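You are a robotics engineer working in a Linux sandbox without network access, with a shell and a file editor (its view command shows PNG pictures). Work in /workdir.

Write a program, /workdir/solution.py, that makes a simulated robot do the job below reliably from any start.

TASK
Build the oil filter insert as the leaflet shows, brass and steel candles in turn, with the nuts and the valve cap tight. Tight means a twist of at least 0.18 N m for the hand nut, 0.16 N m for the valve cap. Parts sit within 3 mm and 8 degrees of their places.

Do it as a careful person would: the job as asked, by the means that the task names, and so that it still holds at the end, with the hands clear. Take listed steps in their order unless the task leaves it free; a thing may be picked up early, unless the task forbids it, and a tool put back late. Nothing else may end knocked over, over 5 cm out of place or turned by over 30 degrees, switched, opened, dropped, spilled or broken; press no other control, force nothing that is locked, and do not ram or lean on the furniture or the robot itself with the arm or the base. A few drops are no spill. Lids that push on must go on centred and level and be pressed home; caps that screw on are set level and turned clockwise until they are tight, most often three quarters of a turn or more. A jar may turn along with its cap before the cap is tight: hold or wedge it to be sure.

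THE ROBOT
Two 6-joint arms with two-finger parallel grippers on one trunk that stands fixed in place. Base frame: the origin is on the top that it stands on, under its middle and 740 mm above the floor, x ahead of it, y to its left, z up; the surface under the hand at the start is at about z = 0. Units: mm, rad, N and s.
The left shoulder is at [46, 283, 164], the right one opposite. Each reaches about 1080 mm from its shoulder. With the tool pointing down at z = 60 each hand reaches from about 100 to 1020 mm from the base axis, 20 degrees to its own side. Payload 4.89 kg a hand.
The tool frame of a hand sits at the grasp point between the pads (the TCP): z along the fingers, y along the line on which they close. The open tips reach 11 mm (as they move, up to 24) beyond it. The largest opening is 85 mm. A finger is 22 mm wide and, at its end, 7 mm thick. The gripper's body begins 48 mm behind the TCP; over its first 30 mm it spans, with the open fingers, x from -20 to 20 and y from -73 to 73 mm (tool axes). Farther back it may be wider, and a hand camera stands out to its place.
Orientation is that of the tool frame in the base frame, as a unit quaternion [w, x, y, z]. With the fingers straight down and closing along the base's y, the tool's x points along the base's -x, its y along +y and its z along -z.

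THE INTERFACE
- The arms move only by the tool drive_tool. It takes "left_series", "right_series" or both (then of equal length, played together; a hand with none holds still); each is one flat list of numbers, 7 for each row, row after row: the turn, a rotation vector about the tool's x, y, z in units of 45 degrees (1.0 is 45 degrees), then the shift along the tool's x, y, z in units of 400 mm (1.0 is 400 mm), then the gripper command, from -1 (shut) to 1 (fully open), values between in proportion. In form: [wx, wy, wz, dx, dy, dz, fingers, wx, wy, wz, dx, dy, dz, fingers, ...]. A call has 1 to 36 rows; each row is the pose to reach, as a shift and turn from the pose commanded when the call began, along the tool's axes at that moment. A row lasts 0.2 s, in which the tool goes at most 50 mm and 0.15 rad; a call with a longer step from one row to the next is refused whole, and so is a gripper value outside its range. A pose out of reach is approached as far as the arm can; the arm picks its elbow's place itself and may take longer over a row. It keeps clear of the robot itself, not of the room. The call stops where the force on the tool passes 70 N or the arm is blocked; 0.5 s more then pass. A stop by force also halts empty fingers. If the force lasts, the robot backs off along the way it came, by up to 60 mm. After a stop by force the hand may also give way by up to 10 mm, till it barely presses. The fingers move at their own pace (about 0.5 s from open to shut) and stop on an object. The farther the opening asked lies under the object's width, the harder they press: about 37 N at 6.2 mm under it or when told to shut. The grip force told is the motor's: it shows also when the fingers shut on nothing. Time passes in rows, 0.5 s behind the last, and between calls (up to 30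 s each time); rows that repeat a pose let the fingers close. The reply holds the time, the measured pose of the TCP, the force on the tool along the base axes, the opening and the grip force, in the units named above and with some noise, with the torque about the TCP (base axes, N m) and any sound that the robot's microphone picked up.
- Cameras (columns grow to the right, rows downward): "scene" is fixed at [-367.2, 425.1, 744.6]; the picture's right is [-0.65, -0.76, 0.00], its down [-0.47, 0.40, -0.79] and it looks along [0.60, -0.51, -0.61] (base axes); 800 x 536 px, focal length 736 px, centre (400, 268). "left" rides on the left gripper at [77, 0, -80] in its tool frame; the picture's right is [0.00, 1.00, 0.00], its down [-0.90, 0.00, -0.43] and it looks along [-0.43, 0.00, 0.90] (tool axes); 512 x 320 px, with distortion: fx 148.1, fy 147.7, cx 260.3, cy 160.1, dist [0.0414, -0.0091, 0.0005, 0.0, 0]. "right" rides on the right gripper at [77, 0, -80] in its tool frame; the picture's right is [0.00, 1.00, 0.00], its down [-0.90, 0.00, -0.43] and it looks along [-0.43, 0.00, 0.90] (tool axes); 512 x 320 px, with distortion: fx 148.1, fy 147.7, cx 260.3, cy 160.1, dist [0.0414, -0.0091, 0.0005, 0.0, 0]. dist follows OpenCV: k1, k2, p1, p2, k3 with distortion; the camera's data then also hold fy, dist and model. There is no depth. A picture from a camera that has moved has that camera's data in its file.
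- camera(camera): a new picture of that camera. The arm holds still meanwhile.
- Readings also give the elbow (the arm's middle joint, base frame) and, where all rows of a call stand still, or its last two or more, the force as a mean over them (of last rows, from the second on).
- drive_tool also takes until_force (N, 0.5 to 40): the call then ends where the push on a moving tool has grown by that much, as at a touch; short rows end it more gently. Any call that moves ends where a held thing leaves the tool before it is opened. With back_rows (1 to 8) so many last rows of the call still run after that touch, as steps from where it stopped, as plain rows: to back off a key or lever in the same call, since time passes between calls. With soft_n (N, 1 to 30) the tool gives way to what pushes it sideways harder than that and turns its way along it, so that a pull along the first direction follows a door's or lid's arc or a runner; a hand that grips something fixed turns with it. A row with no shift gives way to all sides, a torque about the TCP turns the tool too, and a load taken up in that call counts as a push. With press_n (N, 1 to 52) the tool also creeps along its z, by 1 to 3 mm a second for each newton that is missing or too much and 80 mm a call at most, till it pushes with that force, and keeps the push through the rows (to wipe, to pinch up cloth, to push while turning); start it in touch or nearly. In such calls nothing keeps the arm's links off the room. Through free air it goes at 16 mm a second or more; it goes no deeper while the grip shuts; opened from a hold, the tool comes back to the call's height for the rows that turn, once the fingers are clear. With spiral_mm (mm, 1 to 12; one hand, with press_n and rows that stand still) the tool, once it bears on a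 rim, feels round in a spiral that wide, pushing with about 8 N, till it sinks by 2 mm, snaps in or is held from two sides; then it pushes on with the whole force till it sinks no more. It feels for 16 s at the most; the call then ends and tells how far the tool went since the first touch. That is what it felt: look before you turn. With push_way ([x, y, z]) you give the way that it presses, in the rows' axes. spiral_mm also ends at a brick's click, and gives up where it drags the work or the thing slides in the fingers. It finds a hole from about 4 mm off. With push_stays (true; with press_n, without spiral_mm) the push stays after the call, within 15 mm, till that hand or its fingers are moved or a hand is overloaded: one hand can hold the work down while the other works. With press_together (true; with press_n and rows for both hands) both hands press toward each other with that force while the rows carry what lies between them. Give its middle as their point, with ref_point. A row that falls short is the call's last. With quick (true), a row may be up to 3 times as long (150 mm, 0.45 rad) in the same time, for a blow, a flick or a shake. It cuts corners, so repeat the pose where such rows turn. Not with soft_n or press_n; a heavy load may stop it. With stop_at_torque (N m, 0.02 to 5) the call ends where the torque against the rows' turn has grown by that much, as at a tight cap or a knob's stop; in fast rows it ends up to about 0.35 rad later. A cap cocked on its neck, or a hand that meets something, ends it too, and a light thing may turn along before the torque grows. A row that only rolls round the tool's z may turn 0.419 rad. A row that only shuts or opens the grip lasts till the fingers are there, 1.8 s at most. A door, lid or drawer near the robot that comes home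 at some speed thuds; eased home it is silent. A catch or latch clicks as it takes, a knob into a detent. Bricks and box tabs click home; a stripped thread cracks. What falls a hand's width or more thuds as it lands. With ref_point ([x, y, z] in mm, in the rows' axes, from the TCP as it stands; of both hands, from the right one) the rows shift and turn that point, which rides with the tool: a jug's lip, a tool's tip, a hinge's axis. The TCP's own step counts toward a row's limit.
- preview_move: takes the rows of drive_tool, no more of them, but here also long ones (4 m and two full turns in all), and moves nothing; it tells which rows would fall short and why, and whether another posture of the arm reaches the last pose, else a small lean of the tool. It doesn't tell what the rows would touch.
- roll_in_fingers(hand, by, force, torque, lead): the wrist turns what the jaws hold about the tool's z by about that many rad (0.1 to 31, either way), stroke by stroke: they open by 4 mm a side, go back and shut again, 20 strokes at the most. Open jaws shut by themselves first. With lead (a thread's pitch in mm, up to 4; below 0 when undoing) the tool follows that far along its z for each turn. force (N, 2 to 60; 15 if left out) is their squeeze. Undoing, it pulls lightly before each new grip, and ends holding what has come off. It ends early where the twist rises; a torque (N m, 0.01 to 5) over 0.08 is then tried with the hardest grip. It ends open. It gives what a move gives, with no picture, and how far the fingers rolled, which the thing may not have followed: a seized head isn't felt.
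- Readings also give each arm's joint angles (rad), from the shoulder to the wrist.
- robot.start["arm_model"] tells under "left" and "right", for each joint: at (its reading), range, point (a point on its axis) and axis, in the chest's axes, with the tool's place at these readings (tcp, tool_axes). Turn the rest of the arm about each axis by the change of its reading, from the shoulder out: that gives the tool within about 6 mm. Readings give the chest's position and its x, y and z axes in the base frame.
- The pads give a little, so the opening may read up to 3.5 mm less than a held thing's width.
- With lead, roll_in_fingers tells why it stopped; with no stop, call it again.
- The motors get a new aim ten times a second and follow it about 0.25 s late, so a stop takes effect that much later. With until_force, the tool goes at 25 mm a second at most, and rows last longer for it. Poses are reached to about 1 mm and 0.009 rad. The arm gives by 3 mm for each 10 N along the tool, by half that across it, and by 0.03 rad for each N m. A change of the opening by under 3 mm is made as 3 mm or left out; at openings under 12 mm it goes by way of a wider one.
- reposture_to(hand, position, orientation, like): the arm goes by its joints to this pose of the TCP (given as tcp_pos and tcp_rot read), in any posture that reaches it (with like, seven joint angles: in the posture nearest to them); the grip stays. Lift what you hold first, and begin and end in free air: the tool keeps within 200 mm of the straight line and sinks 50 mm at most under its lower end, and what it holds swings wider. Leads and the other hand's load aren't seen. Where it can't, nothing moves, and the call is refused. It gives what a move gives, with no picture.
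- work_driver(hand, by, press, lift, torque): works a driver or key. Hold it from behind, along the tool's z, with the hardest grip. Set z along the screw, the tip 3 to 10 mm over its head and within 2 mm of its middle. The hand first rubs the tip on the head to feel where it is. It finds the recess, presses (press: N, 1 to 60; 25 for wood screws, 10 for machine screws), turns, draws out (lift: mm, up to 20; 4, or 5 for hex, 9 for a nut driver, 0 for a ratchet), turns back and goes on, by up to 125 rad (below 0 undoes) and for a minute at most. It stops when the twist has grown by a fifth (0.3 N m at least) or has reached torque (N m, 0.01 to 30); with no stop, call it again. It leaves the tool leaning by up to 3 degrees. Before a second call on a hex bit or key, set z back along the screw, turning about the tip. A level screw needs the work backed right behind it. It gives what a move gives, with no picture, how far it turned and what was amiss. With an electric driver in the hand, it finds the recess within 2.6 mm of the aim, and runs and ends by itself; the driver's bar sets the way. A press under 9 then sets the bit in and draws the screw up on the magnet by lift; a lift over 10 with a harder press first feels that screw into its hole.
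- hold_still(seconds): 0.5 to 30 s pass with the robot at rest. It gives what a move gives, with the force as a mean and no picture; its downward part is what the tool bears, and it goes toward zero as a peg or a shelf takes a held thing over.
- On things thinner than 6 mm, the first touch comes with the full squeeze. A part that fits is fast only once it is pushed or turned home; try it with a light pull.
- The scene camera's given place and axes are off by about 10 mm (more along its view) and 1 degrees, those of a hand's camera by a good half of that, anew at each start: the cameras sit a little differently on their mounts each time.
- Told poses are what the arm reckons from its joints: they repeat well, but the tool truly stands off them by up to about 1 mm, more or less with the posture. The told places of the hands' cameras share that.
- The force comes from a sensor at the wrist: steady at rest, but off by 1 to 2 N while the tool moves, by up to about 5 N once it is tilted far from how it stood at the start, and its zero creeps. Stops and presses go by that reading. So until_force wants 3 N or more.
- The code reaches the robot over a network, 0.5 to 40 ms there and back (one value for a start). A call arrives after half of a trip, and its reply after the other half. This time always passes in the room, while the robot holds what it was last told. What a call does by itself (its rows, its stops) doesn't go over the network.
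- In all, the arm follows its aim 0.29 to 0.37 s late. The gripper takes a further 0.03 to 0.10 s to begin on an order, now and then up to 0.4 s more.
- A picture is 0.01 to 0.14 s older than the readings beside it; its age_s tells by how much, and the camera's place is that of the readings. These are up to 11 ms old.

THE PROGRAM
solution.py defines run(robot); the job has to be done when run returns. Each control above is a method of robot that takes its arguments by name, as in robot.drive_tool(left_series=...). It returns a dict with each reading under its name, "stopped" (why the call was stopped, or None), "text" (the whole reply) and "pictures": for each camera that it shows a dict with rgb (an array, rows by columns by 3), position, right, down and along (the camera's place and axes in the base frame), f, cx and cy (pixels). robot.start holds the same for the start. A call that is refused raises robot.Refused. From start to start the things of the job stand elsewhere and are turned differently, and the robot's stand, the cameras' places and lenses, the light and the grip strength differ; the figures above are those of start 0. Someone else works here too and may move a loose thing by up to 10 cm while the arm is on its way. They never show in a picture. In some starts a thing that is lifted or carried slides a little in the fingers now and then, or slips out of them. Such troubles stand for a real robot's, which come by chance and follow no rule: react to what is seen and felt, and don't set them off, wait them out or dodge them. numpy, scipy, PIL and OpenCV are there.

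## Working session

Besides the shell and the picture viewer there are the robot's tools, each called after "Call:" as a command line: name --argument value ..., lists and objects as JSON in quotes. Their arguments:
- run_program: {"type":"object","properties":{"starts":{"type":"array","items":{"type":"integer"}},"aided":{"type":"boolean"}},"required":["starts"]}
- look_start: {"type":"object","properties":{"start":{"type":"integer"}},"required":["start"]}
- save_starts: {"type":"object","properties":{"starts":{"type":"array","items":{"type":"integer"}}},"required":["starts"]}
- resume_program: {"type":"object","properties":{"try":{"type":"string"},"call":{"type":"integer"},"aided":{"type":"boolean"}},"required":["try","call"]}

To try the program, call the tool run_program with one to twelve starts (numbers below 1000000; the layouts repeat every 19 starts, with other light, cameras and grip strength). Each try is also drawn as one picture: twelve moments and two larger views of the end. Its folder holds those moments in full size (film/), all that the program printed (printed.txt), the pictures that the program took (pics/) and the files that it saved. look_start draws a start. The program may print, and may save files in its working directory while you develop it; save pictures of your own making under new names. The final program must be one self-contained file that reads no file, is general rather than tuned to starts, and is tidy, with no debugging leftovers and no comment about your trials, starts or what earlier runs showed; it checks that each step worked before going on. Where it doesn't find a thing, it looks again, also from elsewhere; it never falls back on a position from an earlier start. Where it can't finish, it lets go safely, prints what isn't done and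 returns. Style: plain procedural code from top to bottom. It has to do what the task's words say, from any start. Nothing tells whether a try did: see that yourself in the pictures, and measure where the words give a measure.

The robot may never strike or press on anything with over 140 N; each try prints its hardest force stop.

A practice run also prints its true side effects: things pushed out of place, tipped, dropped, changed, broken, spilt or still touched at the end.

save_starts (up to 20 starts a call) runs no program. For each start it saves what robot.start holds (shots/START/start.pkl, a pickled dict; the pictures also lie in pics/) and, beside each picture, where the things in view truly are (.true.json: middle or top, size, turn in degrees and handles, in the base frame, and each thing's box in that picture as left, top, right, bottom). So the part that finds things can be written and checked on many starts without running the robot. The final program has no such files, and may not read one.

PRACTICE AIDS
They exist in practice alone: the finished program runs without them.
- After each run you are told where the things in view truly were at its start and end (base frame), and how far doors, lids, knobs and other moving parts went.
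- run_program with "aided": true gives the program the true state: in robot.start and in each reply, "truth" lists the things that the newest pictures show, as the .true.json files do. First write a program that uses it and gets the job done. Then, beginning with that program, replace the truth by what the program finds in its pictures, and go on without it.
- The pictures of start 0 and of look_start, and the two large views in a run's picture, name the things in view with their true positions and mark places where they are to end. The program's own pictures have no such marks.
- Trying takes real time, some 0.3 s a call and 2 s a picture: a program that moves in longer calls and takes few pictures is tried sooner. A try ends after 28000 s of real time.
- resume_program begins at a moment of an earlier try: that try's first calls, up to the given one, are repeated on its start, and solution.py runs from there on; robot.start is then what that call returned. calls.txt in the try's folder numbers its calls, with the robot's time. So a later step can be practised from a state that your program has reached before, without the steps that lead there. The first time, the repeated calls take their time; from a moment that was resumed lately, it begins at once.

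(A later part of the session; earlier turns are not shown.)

```bash
cd /workdir && wc -l src/*.py dev/*.py && cat dev/x.py dev/again.py dev/tail.py && cat build.sh
```

```text
   112 src/10_head.py
   216 src/20_camera.py
    60 src/30_base.py
   217 src/40_parts.py
   306 src/50_motion.py
   199 src/60_survey.py
   246 src/70_pick.py
   312 src/80_place.py
    44 src/90_run.py
    18 dev/again.py
    27 dev/common0.py
    60 dev/drops.py
    47 dev/fit.py
    16 dev/geo.py
     8 dev/helpers.py
    25 dev/inject.py
    17 dev/looks.py
    22 dev/m1.py
    16 dev/off.py
    35 dev/rv.py
    10 dev/shots11.py
    48 dev/survey_collect.py
     8 dev/t1.py
    15 dev/t2.py
    23 dev/t_all.py
    13 dev/t_cal.py
    12 dev/t_det.py
    14 dev/t_det2.py
    31 dev/t_edges.py
    28 dev/t_false.py
    12 dev/t_held.py
    19 dev/t_lie.py
    12 dev/t_rack.py
    12 dev/t_room.py
    20 dev/t_sur.py
    48 dev/tail.py
     6 dev/truth.py
     2 dev/x.py
  2336 total
def run(robot):
    resume_drop(robot, {"029_start5": (220, 4), "029_start11": (205, 4), "029_start16": (682, 14), "029_start17": (720, 17), "029_start2": (684, 18)})
import glob, re
def resume_drop(robot, cases):
    """cases: run -> (call of the view taken after the drop, steps to reach)"""
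    for run, (call, steps) in cases.items():
        d = "/workdir/runs/" + run
        clock = float([l.split()[1] for l in open(d + "/calls.txt") if l.startswith("%d " % call)][0])
        if abs(clock - robot.start["clock"]) < 0.3: break
    else: raise RuntimeError("unknown moment %s" % robot.start["clock"])
    cp = max((c for c in glob.glob(d + "/cp*.pkl") if pickle.load(open(c, "rb"))[0] <= call), key=lambda c: pickle.load(open(c, "rb"))[0])
    restore(cp); v, c, j, cal = pickle.load(open(d + "/v%04d.pkl" % call, "rb")); job.update(j); DEV["calls"] = call
    if run == "029_start16": calibration["left"][:3] += CAMERA_AXES.T @ (3.6, 0, 1.8)
    robot = Counted(robot); now.update(robot.hold_still(seconds=0.5))
    for hand in SIDE: aim[hand]["width"] = now[hand + "_width"]; adopt_readings(hand)
    del STEPS[steps:]
    try:
        look_again(robot, v["tool"][0][:2]); finish(robot, build(robot))
    except Exception: log("CRASH", traceback.format_exc()); raise
    checkpoint("end")


# ======== development only
import pickle, time, os, traceback
np.set_printoptions(precision=2, suppress=True, linewidth=200)
DEV = {"calls": 0, "t0": time.time(), "file": None}
def log(*a):
    if a[0] == "   roll 0.07": return
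    if DEV["file"] is None: DEV["file"] = open("log.txt", "w")
    print("[%d]" % DEV["calls"], *[("%.2f" % x if isinstance(x, (float, np.floating)) else x) for x in a], file=DEV["file"], flush=True)
def checkpoint(tag=None):
    name = "cp%s.pkl" % (tag or len(job["built"]))
    pickle.dump((DEV["calls"], {k: v for k, v in now.items() if k != "pictures"}, aim, (None, camera_casts), job, calibration), open(name, "wb"))
    log("== checkpoint", name, "clock", now.get("clock"), "real %.0f" % (time.time() - DEV["t0"]))
class Counted:
    def __init__(s, r): s.r = r; s.start = r.start; s.Refused = r.Refused
    def __getattr__(s, n):
        def f(**k):
            DEV["calls"] += 1
            r = getattr(s.r, n)(**k)
            if n == "preview_move" and "fall short" in r["text"]: log("  preview:", r["text"][:230].replace("\n", " "))
            if n == "camera": DEV["raw"] = r["pictures"][k["camera"]]["rgb"]
            extra = {a: b for a, b in r.items() if not a.startswith(("left_", "right_", "chest", "right ", "left ")) and a not in ("stopped", "text", "clock", "pictures")}
            extra = {a: b for a, b in extra.items() if a not in ("truth", "taken", "every row is in reach", "head pan, tilt") and not a.startswith(("row","stopped in"))}
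            if extra: log("EXTRA", extra)
            return r
        return f
_look = look
def look(robot, hand):
    v = _look(robot, hand)
    pickle.dump(({**{k: x for k, x in v.items() if k not in ("tone", "free", "rgb")}, "raw": DEV["raw"]}, DEV["calls"], job, calibration), open("v%04d.pkl" % DEV["calls"], "wb"))
    return v
def restore(path):
    c, n, a, m, j, cal = pickle.load(open(path, "rb"))
    DEV["calls"] = c; now.update(n); aim.update(a); camera_casts.update(m[1]); job.update(j); calibration.update(cal)
    job.setdefault("blank", [])
    for p in job["loose"]: p.setdefault("way", None); p.setdefault("flipped", False); p.setdefault("doubt", False)
_run = run
def run(robot):
    try: _run(Counted(robot))
    except Exception: log("CRASH", traceback.format_exc()); raise
    log("end clock", now.get("clock"), "real %.0f" % (time.time() - DEV["t0"]))
    checkpoint("end")
def resumed(robot, path):
    robot = Counted(robot); restore(path)
    try: finish(robot, build(robot))
    except Exception: log("CRASH", traceback.format_exc()); raise
    checkpoint("end")
#!/bin/bash
# ./build.sh [dev tail files...]  -> solution.py
cd /workdir; cat src/[0-9]*.py "$@" > solution.py
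```

```bash
cd /workdir && cat src/10_head.py src/20_camera.py src/30_base.py
```

```text
"""Build the lube oil filter insert of the leaflet with two arms, guided by the hand cameras and by touch.

Lengths are in mm, forces in N and yaws in degrees, all in the base frame unless a name says otherwise.
"""
from functools import lru_cache
from itertools import islice, product

import cv2
import numpy as np
from scipy.optimize import least_squares
from scipy.spatial.transform import Rotation

SIDE = {"left": 1.0, "right": -1.0}
OTHER = {"left": "right", "right": "left"}

# A hand camera's usual place and its right, down and along axes in the tool frame.
CAMERA_AT = np.array([77.0, 0.0, -80.0])
CAMERA_AXES = Rotation.from_euler("zy", (90, -25.5), degrees=True).as_matrix()

# The filter's base and top plate.
RIM, DECK, RING, STUD_TOP = 76.0, 22.0, 56.0, 127.0
PLATE, PLATE_TOP, STUD_HOLE, TIP_HOLE = 6.2, 106.2, 4.65, 6.25
TABLE = np.array([365.0, 610.0])        # half the table's depth and width, as far as they are searched
TINT = np.array([-0.11, 0.0, 0.16])     # the table's red, green and blue over its green, as logarithms
SURE, FAINT = 0.40, 0.17    # a sighting counts from the first score on; from the second on, it earns a close look
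RAISING = 55        # the hand's lean as it takes a lying part in order to stand it up
NEAR_EDGE = -515.0  # the table's right edge, with the wall beyond it, is never nearer than this
SAFE = 150.0        # nothing of the job stands higher than this
# The camera mast and the feet of both arms, as upright cylinders: x, y, radius, foot and top.
TRUNK = [(0, 0, 50, 0, 70), (45, 0, 35, 0, 115), (-20, 0, 30, 0, 600), (60, 420, 88, 0, 40), (60, -420, 88, 0, 40)]

# The loose parts: how many there are, the outer radius, the full height, the height of the top face, how far the
# fingers reach down over that face, and the height at which the part rests. "rings" are the circles on the face.
# "edges" are all circles that show: height, radius, and whether the near half (1), the far half (-1) or all (0).
# "under" are those that show from the foot's side, for the short parts that have a right way up.
# "mouth" is the height of the part's foot where it meets its socket or stud, "seat" where it is home, and "deep"
# how far the fingers can push it where that is less: to the start of its thread, or till they touch the neck.
CANDLE = dict(count=3, radius=11.0, height=100.0, face=89.5, grip=20.0, rest=0.0, mouth=22.0, seat=10.0, rings=(10.9,),
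              edges=((1, 10.6, 1), (13.4, 11, 1), (85, 11, 1), (90.2, 10.5, -1), (90.7, 5, 1)))
KINDS = {
    "plate": dict(count=1, radius=76.0, height=34.0, face=6.0, grip=-2.5, rest=0.0, mouth=127.0, seat=100.0,
                  rings=(76.2,), edges=((PLATE, 76.1, 0), (34, 8.45, 0))),
    "magnet": dict(count=1, radius=13.0, height=70.0, face=70.0, grip=22.0, rest=0.0, mouth=22.0, seat=10.0,
                   rings=(12.7,), edges=((1.5, 13, 1), (69, 12.7, 0))),
    "brass candle": CANDLE,
    "steel candle": CANDLE,
    "spacer": dict(count=3, radius=9.0, height=78.0, face=78.0, grip=22.0, rest=0.0, mouth=127.0, seat=22.0,
                   rings=(8.8, 4.3), edges=((1, 8.9, 1), (78, 8.9, -1), (77.7, 4.5, 0))),
    "washer": dict(count=3, radius=11.0, height=4.0, face=4.0, grip=5.0, rest=14.0, mouth=127.0, seat=106.0,
                   deep=107.5, rings=(11.0, 4.2), edges=((1.5, 11, 1), (3.3, 10.9, -1), (3.2, 4.8, 0))),
    "nut": dict(count=3, radius=13.0, height=14.0, face=14.0, grip=11.0, rest=0.0, mouth=127.0, seat=110.0,
                deep=118.0, pitch=1.25, turns=6, tight=0.18, rings=(12.7, 4.1), edges=((0, 13, 1), (14, 12.8, 0), (13.6, 4, 0))),
    "poppet": dict(count=1, radius=8.0, height=16.0, face=16.0, grip=7.0, rest=0.0, mouth=134.0, seat=106.0,
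                   deep=125.0, rings=(8.0,), edges=((2.7, 7.9, 1), (16, 7.75, 0)),
                   under=((0, 5.5, 0), (2.7, 8, -1), (16, 7.75, 1))),
    "spring": dict(count=1, radius=8.0, height=20.0, face=20.0, grip=8.0, rest=0.0, mouth=134.0, seat=122.0,
                   rings=(7.8, 4.8), edges=((1.5, 8, 1), (20, 7.8, -1), (20.8, 5, 0))),
    "cap": dict(count=1, radius=16.8, height=24.0, face=24.0, grip=16.0, rest=0.0, mouth=142.0, seat=120.0,
                deep=127.0, pitch=1.5, turns=3, tight=0.16, rings=(16.0,), edges=((0, 16.8, 1), (23.5, 16.3, -1)),
                under=((0, 12.6, 0), (0, 16.3, -1), (23.5, 16.6, 1))),
}

# The leaflet's order. The angles count anticlockwise from a stud; None is the middle.
STEPS = [("magnet", None)]
for part_kind, first in (("brass candle", 40), ("steel candle", 80), ("spacer", 0)):
    STEPS += [(part_kind, first + 120 * k) for k in range(3)]
STEPS += [("plate", None)] + [(part_kind, 120 * k) for part_kind in ("washer", "nut") for k in range(3)]
STEPS += [("poppet", None), ("spring", None), ("cap", None)]

now = {}            # the newest readings
aim = {}            # each hand's commanded place, axes, yaw and opening
# Till they are seen, the table's right edge counts as near and the leaflet as wide as the table.
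job = {"base": None, "loose": [], "built": [], "rack": [], "failed": [], "hand": None, "shunned": None, "held": None,
       "blank": [], "sweeps": 0, "edge": NEAR_EDGE, "leaflet": (np.array([510.0, 0.0]), 0, 999)}
calibration = {hand: np.zeros(6) for hand in SIDE}   # each camera's offset from its usual pose: mm and 0.01 rad
camera_casts = {hand: [] for hand in SIDE}


def ramp(value, low, high):
    """0 at low, 1 at high and beyond."""
    return np.clip((value - low) / (high - low), 0, 1)


def heading(degrees):
    return np.array([np.cos(np.radians(degrees)), np.sin(np.radians(degrees))])


def upright(yaw):
    """Tool axes with the fingers straight down; the camera looks along the yaw."""
    cos, sin = heading(yaw)
    return np.array([[-cos, -sin, 0], [-sin, cos, 0], [0, 0, -1.0]])


def tool_pose(hand):
    w, x, y, z = now[hand + "_tcp_rot"]
    return np.array(now[hand + "_tcp_pos"], float), Rotation.from_quat([x, y, z, w]).as_matrix()


def fingertip(width):
    """How far the tips reach beyond the TCP at an opening."""
    return np.interp(width, (0, 17, 25, 34, 51, 70, 85), (24.3, 24.1, 23.7, 23.0, 20.7, 16.2, 10.8))


def gripper_boxes(width):
    """The pads, finger links and palm as convex bodies: their corners in the tool frame."""
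    tip, half = fingertip(width), width / 2
    levels = [((tip, 11, half, half + 7.5), (tip - 38, 11, half, half + 9)),
              ((tip - 20, 7, half + 5, half + 9), (tip - 45, 9, half + 2, half + 22)),
              ((tip - 38, 14, half - 1, half + 16), (-48, 20, 0.3 * half + 10, 0.3 * half + 60)),
              ((-48, 20, 0, 0.3 * half + 60), (-70, 20, 0, 0.3 * half + 60))]
    return [np.array([(sx * depth, side * y, z) for z, depth, *ys in level for y in ys for sx in (-1, 1)])
            for level in levels for side in (-1, 1)]

# ---------------------------------------------------------------- pictures

def make_view(hand, picture, width):
    """Turn a hand camera's picture into a view: the tool's pose, the lens, and the pixels that the gripper leaves free."""
    u, _, vt = np.linalg.svd(np.array([picture["right"], picture["down"], picture["along"]], float).T)
    view = {"hand": hand, "tool": (tool_pose(hand)[0], u @ vt @ CAMERA_AXES.T), "width": width,
            "lens": (picture["f"], picture.get("fy", picture["f"]), picture["cx"], picture["cy"]),
            "dist": picture.get("dist", [0] * 5)}
    mask_gripper(view, picture["rgb"].shape[:2])
    develop(view, picture["rgb"].astype(np.float32))
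    return view


def develop(view, rgb):
    """Give a view its colours, balanced on the table in the camera's first pictures, and its tones for finding edges."""
    casts = camera_casts[view["hand"]]
    if len(casts) < 7:
        spots = np.insert(make_grid((330, 0), (180, 400), 8).reshape(-1, 2), 2, 0, axis=1)
        pixels = project(view, spots)
        colours = np.log(sample(rgb, pixels)[sample(view["free"], pixels) > 0.99] + 8)
        if len(colours) > 100:
            casts.append(np.median(colours - colours[:, 1:2], 0))
    gain = TINT - np.median(casts or [TINT], 0)
    balanced = (cv2.GaussianBlur(rgb, (0, 0), 0.6) + 8) * np.exp(gain - gain.min()) - 8
    view["rgb"] = balanced.clip(0, 255).round().astype(np.uint8)
    view["tone"] = cv2.GaussianBlur(16 * np.sqrt(rgb + 10), (0, 0), 0.5)


def mask_gripper(view, size):
    free = np.zeros(size, np.uint8)
    free[3:-3, 3:-3] = 1
    place, axes = view["tool"]
    for box in gripper_boxes(view["width"]):
        corners = project(view, place + box @ axes.T)
        cv2.fillConvexPoly(free, cv2.convexHull(np.clip(corners, -2000, 2000).round().astype(np.int32)), 0)
    view["free"] = cv2.erode(free, np.ones((3, 3), np.uint8)).astype(np.float32)


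def eye(view):
    """The camera's true place and axes: its usual mounting on the tool, corrected by the calibration."""
    tool, tool_axes = view["tool"]
    place, axes = tool + tool_axes @ CAMERA_AT, tool_axes @ CAMERA_AXES
    shift = view.get("trial", calibration[view["hand"]])
    return place + axes @ shift[:3], axes @ cv2.Rodrigues(shift[3:] / 100)[0]


def project(view, points):
    place, axes = eye(view)
    q = (points - place) @ axes
    depth = np.maximum(q[..., 2], 1.0)
    x, y = q[..., 0] / depth, q[..., 1] / depth
    k1, k2, p1, p2, k3 = view["dist"]
    fx, fy, cx, cy = view["lens"]
    r2 = np.minimum(x * x + y * y, 4.5)
    gain = 1 + r2 * (k1 + r2 * (k2 + r2 * k3))
    return np.stack([fx * (x * gain + 2 * p1 * x * y + p2 * (r2 + 2 * x * x)) + cx,
                     fy * (y * gain + p1 * (r2 + 2 * y * y) + 2 * p2 * x * y) + cy], -1)


def sample(image, pixels, how=cv2.INTER_LINEAR):
    """Image values at a list or a grid of pixels; zero outside the image."""
    grid = np.clip(pixels, -99, 9999).astype(np.float32)
    if grid.ndim == 2:
        return cv2.remap(image, grid[:, None], None, how)[:, 0]
    return cv2.remap(image, grid, None, how)


def colour_shares(rgb):
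    """How red, yellow, wooden, green and blue each pixel is, from 0 to 1, and how light, as a logarithm."""
    r, g, b = (np.log(rgb[..., k] + 8) for k in range(3))
    return {"red": ramp(r - g, 0.4, 0.7), "yellow": ramp(g - b, 0.2, 0.5) * ramp(r - g, -0.1, 0.05),
            "wood": ramp(g - b, 0.1, 0.22) * ramp(g - b, 0.65, 0.5) * ramp(r - g, 0.04, 0.13) * ramp(r - g, 0.45, 0.35),
            "green": ramp(np.minimum(g - r, g - b), 0.04, 0.14), "blue": ramp(b - r, 0.08, 0.24) * ramp(b - g, 0.02, 0.1),
            "light": (r + g) / 2 - 4.5}


# ---------------------------------------------------------------- fitting outlines to edges

def circle(centre, radius, count, axes=np.eye(3)):
    """Points of a circle and their tangents, side by side in one array."""
    angle = np.arange(count) * 2 * np.pi / count
    cos, sin = np.cos(angle)[:, None], np.sin(angle)[:, None]
    return np.hstack([centre + radius * (cos * axes[:, 0] + sin * axes[:, 1]), cos * axes[:, 1] - sin * axes[:, 0]])


def hidden(points, place, solids):
    """Which points lie behind one of the upright cylinders (x, y, radius, foot, top), seen from a place."""
    behind = np.zeros(len(points), bool)
    ray = place - points
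    for x, y, radius, foot, top in solids:
        first = np.maximum((foot - points[:, 2]) / ray[:, 2], 0)
        last = (top - points[:, 2]) / ray[:, 2]
        start = points[:, :2] - (x, y)
        nearest = np.clip(-(start * ray[:, :2]).sum(1) / (ray[:, :2] ** 2).sum(1).clip(1e-9), first, last)
        behind |= (last > first) & (np.hypot(*(start + nearest[:, None] * ray[:, :2]).T) < radius)
    return behind


def find_edges(view, pixels, normals, reach):
    """For each pixel: how far along its normal the best edge lies, and how strong that edge is."""
    steps = np.arange(-reach - 0.75, reach + 0.76, 0.25)
    line = pixels[:, None] + steps[:, None] * normals[:, None]
    aside = 0.8 * normals[:, None, ::-1] * (-1, 1)
    strips = [sample(view["tone"], line + k * aside, cv2.INTER_CUBIC) for k in (-1, 0, 1)]
    tone = sum(strips) / 3
    slope = np.linalg.norm(tone[:, 4:] - tone[:, :-4], axis=2)
    steps = steps[2:-2]
    rows = np.arange(len(pixels))
    best = np.argmax(slope[:, 1:-1] * np.exp(-0.5 * (steps[1:-1] / reach) ** 2), 1) + 1
    before, peak, after = slope[rows, best - 1], slope[rows, best], slope[rows, best + 1]
    offset = steps[best] + 0.25 * np.clip(0.5 * (before - after) / np.minimum(before - 2 * peak + after, -1e-6), -1, 1)
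    across = np.linalg.norm(strips[2][rows, best + 2] - strips[0][rows, best + 2], axis=1) / 1.6
    return offset, peak - across


def fit(views, outline, start, spread, reaches=(3, 2, 1.5, 1.2), solids=()):
    """Move the numbers in start until outline(numbers, view) lies on the edges in the views.

    outline gives points with tangents and a weight for each; spread says how far each number may be off.
    Returns the numbers and the share of the visible outline that found its edge.
    """
    start, spread = np.array(start, float), np.array(spread, float)
    numbers = start.copy()
    loose = np.nonzero(spread)[0]
    stiffness = np.diag((0.5 / spread[loose]) ** 2)
    support = 0.0
    for reach in reaches:
        slopes, offsets, strengths, weights = [], [], [], []
        for view in views:
            line, weight = outline(numbers, view)
            pixels = project(view, line[:, :3])
            tangents = project(view, line[:, :3] + 0.1 * line[:, 3:]) - pixels
            normals = tangents[:, ::-1] * (-1, 1) / np.linalg.norm(tangents, axis=1, keepdims=True).clip(1e-9)
            weight = weight * (sample(view["free"], pixels) > 0.99) * ~hidden(line[:, :3], eye(view)[0], solids)
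            offset, strength = find_edges(view, pixels, normals, reach)
            columns = []
            for k in loose:
                moved = outline(numbers + 0.01 * np.eye(len(numbers))[k], view)[0]
                columns.append(((project(view, moved[:, :3]) - pixels) * normals).sum(1) / 0.01)
            slopes.append(np.stack(columns, 1))
            offsets.append(offset)
            strengths.append(strength)
            weights.append(weight)
        slope, offset, strength, weight = map(np.concatenate, (slopes, offsets, strengths, weights))
        step = np.zeros(len(loose))
        for k in range(8):
            trust = weight * ramp(strength, 2, 14) / (1 + ((offset - slope @ step) / (reach * max(0.2, 0.6 - 0.1 * k))) ** 2)
            step = np.linalg.solve(slope.T @ (slope * trust[:, None]) + stiffness,
                                   slope.T @ (trust * offset) + stiffness @ (start - numbers)[loose])
        numbers[loose] += step
        support = (weight * ramp(strength, 1.5, 5.5) * (abs(offset - slope @ step) < 0.6)).sum() / max(weight.sum(), 12)
    return numbers, support


# ---------------------------------------------------------------- top-down maps

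def make_grid(middle, half, cell):
    xs, ys = (np.arange(m - h, m + h + 0.01, cell) for m, h in zip(middle, np.broadcast_to(half, 2)))
    return np.stack(np.meshgrid(xs, ys, indexing="ij"), -1)


def level_maps(views, grid, height):
    """Lay the views on the level plane at this height and average them.

    Only what truly lies at this height agrees between views. Gives the edge directions (as cosine and sine
    of twice their angle), the lightness and the colour shares.
    """
    cell = grid[1, 0, 0] - grid[0, 0, 0]
    names = ("cos", "sin", "light", "red", "yellow", "wood", "green", "blue")
    total = {name: np.zeros((2, *grid.shape[:2]), np.float32) for name in names}
    for view in views:
        place = eye(view)[0]
        inside = [np.nonzero(abs(axis - at) < 1.5 * (place[2] - height))[0]
                  for axis, at in ((grid[:, 0, 0], place[0]), (grid[0, :, 1], place[1]))]
        if min(map(len, inside)) < 5:
            continue
        window = tuple(slice(index[0], index[-1] + 1) for index in inside)
        points = np.dstack([grid[window], np.full(grid[window].shape[:2], height)]).astype(np.float32)
        pixels = project(view, points)
        distance = np.linalg.norm(points - place, axis=2)
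        weight = (sample(view["free"], pixels) > 0.99) * (200 / distance) ** 2 * ((place[2] - height) / distance) ** 2
        tone, rgb = sample(view["tone"], pixels, cv2.INTER_CUBIC), sample(view["rgb"], pixels).astype(np.float32)
        dx, dy = cv2.Scharr(tone, -1, 0, 1) / 32, cv2.Scharr(tone, -1, 1, 0) / 32
        xx, yy, xy = (dx * dx).sum(2), (dy * dy).sum(2), (dx * dy).sum(2)
        scale = xx + yy + (7 * cell * view["lens"][0] / distance) ** 2
        # Glare bleaches a colour, so it hardly counts for the colour shares.
        unbleached = 0.05 + 0.95 * ramp(rgb[..., 1], 254, 235)
        for name, value in {"cos": (xx - yy) / scale, "sin": 2 * xy / scale, **colour_shares(rgb)}.items():
            share = weight if name in names[:3] else weight * unbleached
            total[name][0][window] += value * share
            total[name][1][window] += share
    return {"cell": cell, **{name: value / (seen + 0.01) for name, (value, seen) in total.items()}}


def ring_score(maps, radius):
    """For each cell: how well a circle of this radius round it lies on edges."""
    half = int(radius / maps["cell"]) + 3
    x, y = np.mgrid[-half:half + 1, -half:half + 1] * maps["cell"]
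    ring = np.exp(-0.5 * ((np.hypot(x, y) - radius) / (0.6 * maps["cell"])) ** 2)
    twice = 2 * np.arctan2(y, x)
    return sum(cv2.filter2D(maps[name], -1, (ring * wave(twice) / ring.sum()).astype(np.float32),
                            borderType=cv2.BORDER_CONSTANT) for name, wave in (("cos", np.cos), ("sin", np.sin)))


def band_mean(maps, name, inner, outer):
    """For each cell: the mean of a map between two radii round it."""
    half = int(outer / maps["cell"]) + 1
    radius = np.hypot(*np.mgrid[-half:half + 1, -half:half + 1]) * maps["cell"]
    band = ((radius >= inner) & (radius <= outer)).astype(np.float32)
    return cv2.filter2D(maps[name], -1, band / band.sum(), borderType=cv2.BORDER_REPLICATE)


def best_cell(score, grid):
    index = np.unravel_index(np.argmax(score), score.shape)
    return grid[index], float(score[index])

# ---------------------------------------------------------------- the base and the cameras' calibration

def on_ring(pose, degrees):
    """The place on the ring of studs and sockets that lies so far round from the first stud."""
    return pose[:2] + RING * heading(pose[2] + degrees)


def base_outline(pose, view=None):
    """The base's rim, socket rims and stud tops; pose is x, y and the yaw of a stud."""
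    rings = [circle(np.r_[pose[:2], DECK], RIM, 100), circle(np.r_[pose[:2], DECK], 13.4, 24)]
    for degrees in range(0, 360, 40):
        if degrees % 120:
            rings.append(circle(np.r_[on_ring(pose, degrees), DECK], 11.25, 24))
        else:
            rings.append(circle(np.r_[on_ring(pose, degrees), STUD_TOP], 2.85, 14))
    line = np.vstack(rings)
    return line, np.ones(len(line))


def pattern_yaw(score, grid, middle, radius, places):
    """The yaw, from 0 to 120, at which holes at these angles on a ring round the middle score best."""
    yaws = np.arange(0, 120, 1.0)
    spots = middle + radius * np.moveaxis(heading(yaws[:, None] + places), 0, -1)
    cells = (spots - grid[0, 0]) / (grid[1, 0, 0] - grid[0, 0, 0])
    return yaws, sample(score, cells[..., ::-1]).mean(1)


def spot_base(views, middle, half):
    """The empty base's pose within a window of the table, and how well it fits."""
    grid = make_grid(middle, np.add(half, RIM + 5), 1.5)
    maps = level_maps(views, grid, DECK)
    place, _ = best_cell(ring_score(maps, RIM) + 2 * band_mean(maps, "green", 0, RIM), grid)
    yaws, score = pattern_yaw(ring_score(maps, 11.25), grid, place, RING, np.array([40, 80, 160, 200, 280, 320]))
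    return fit(views, base_outline, np.r_[place, yaws[np.argmax(score)]], (9, 9, 9), (4, 3, 2, 1.5))


def calibrate(views, rough):
    """Find a hand camera's true mounting from views of the base at several yaws and heights."""
    hand = views[0]["hand"]

    def outline(numbers, view):
        view["trial"] = numbers[3:]
        return base_outline(numbers[:3])

    singles = [spot_base([view], rough, 40)[0] for view in views]
    for pose in singles:
        pose[2] = singles[0][2] + (pose[2] - singles[0][2] + 60) % 120 - 60
    spots = [project(view, base_outline(pose)[0][:, :3]) for view, pose in zip(views, singles)]

    def misses(numbers):
        gaps = [project(view, outline(numbers, view)[0][:, :3]) - spot for view, spot in zip(views, spots)]
        return np.r_[np.ravel(gaps), numbers[3:] * (1, 1, 1, 6, 6, 6)]

    numbers = least_squares(misses, np.r_[np.median(singles, 0), calibration[hand]], loss="soft_l1").x
    numbers, support = fit(views, outline, numbers, (9, 9, 9, 9, 9, 9, 2, 2, 2), (4, 3, 2, 2, 1.5, 1.2, 1.2))
    calibration[hand] = numbers[3:]
    for view in views:
        del view["trial"]
    return numbers[:3], support
```

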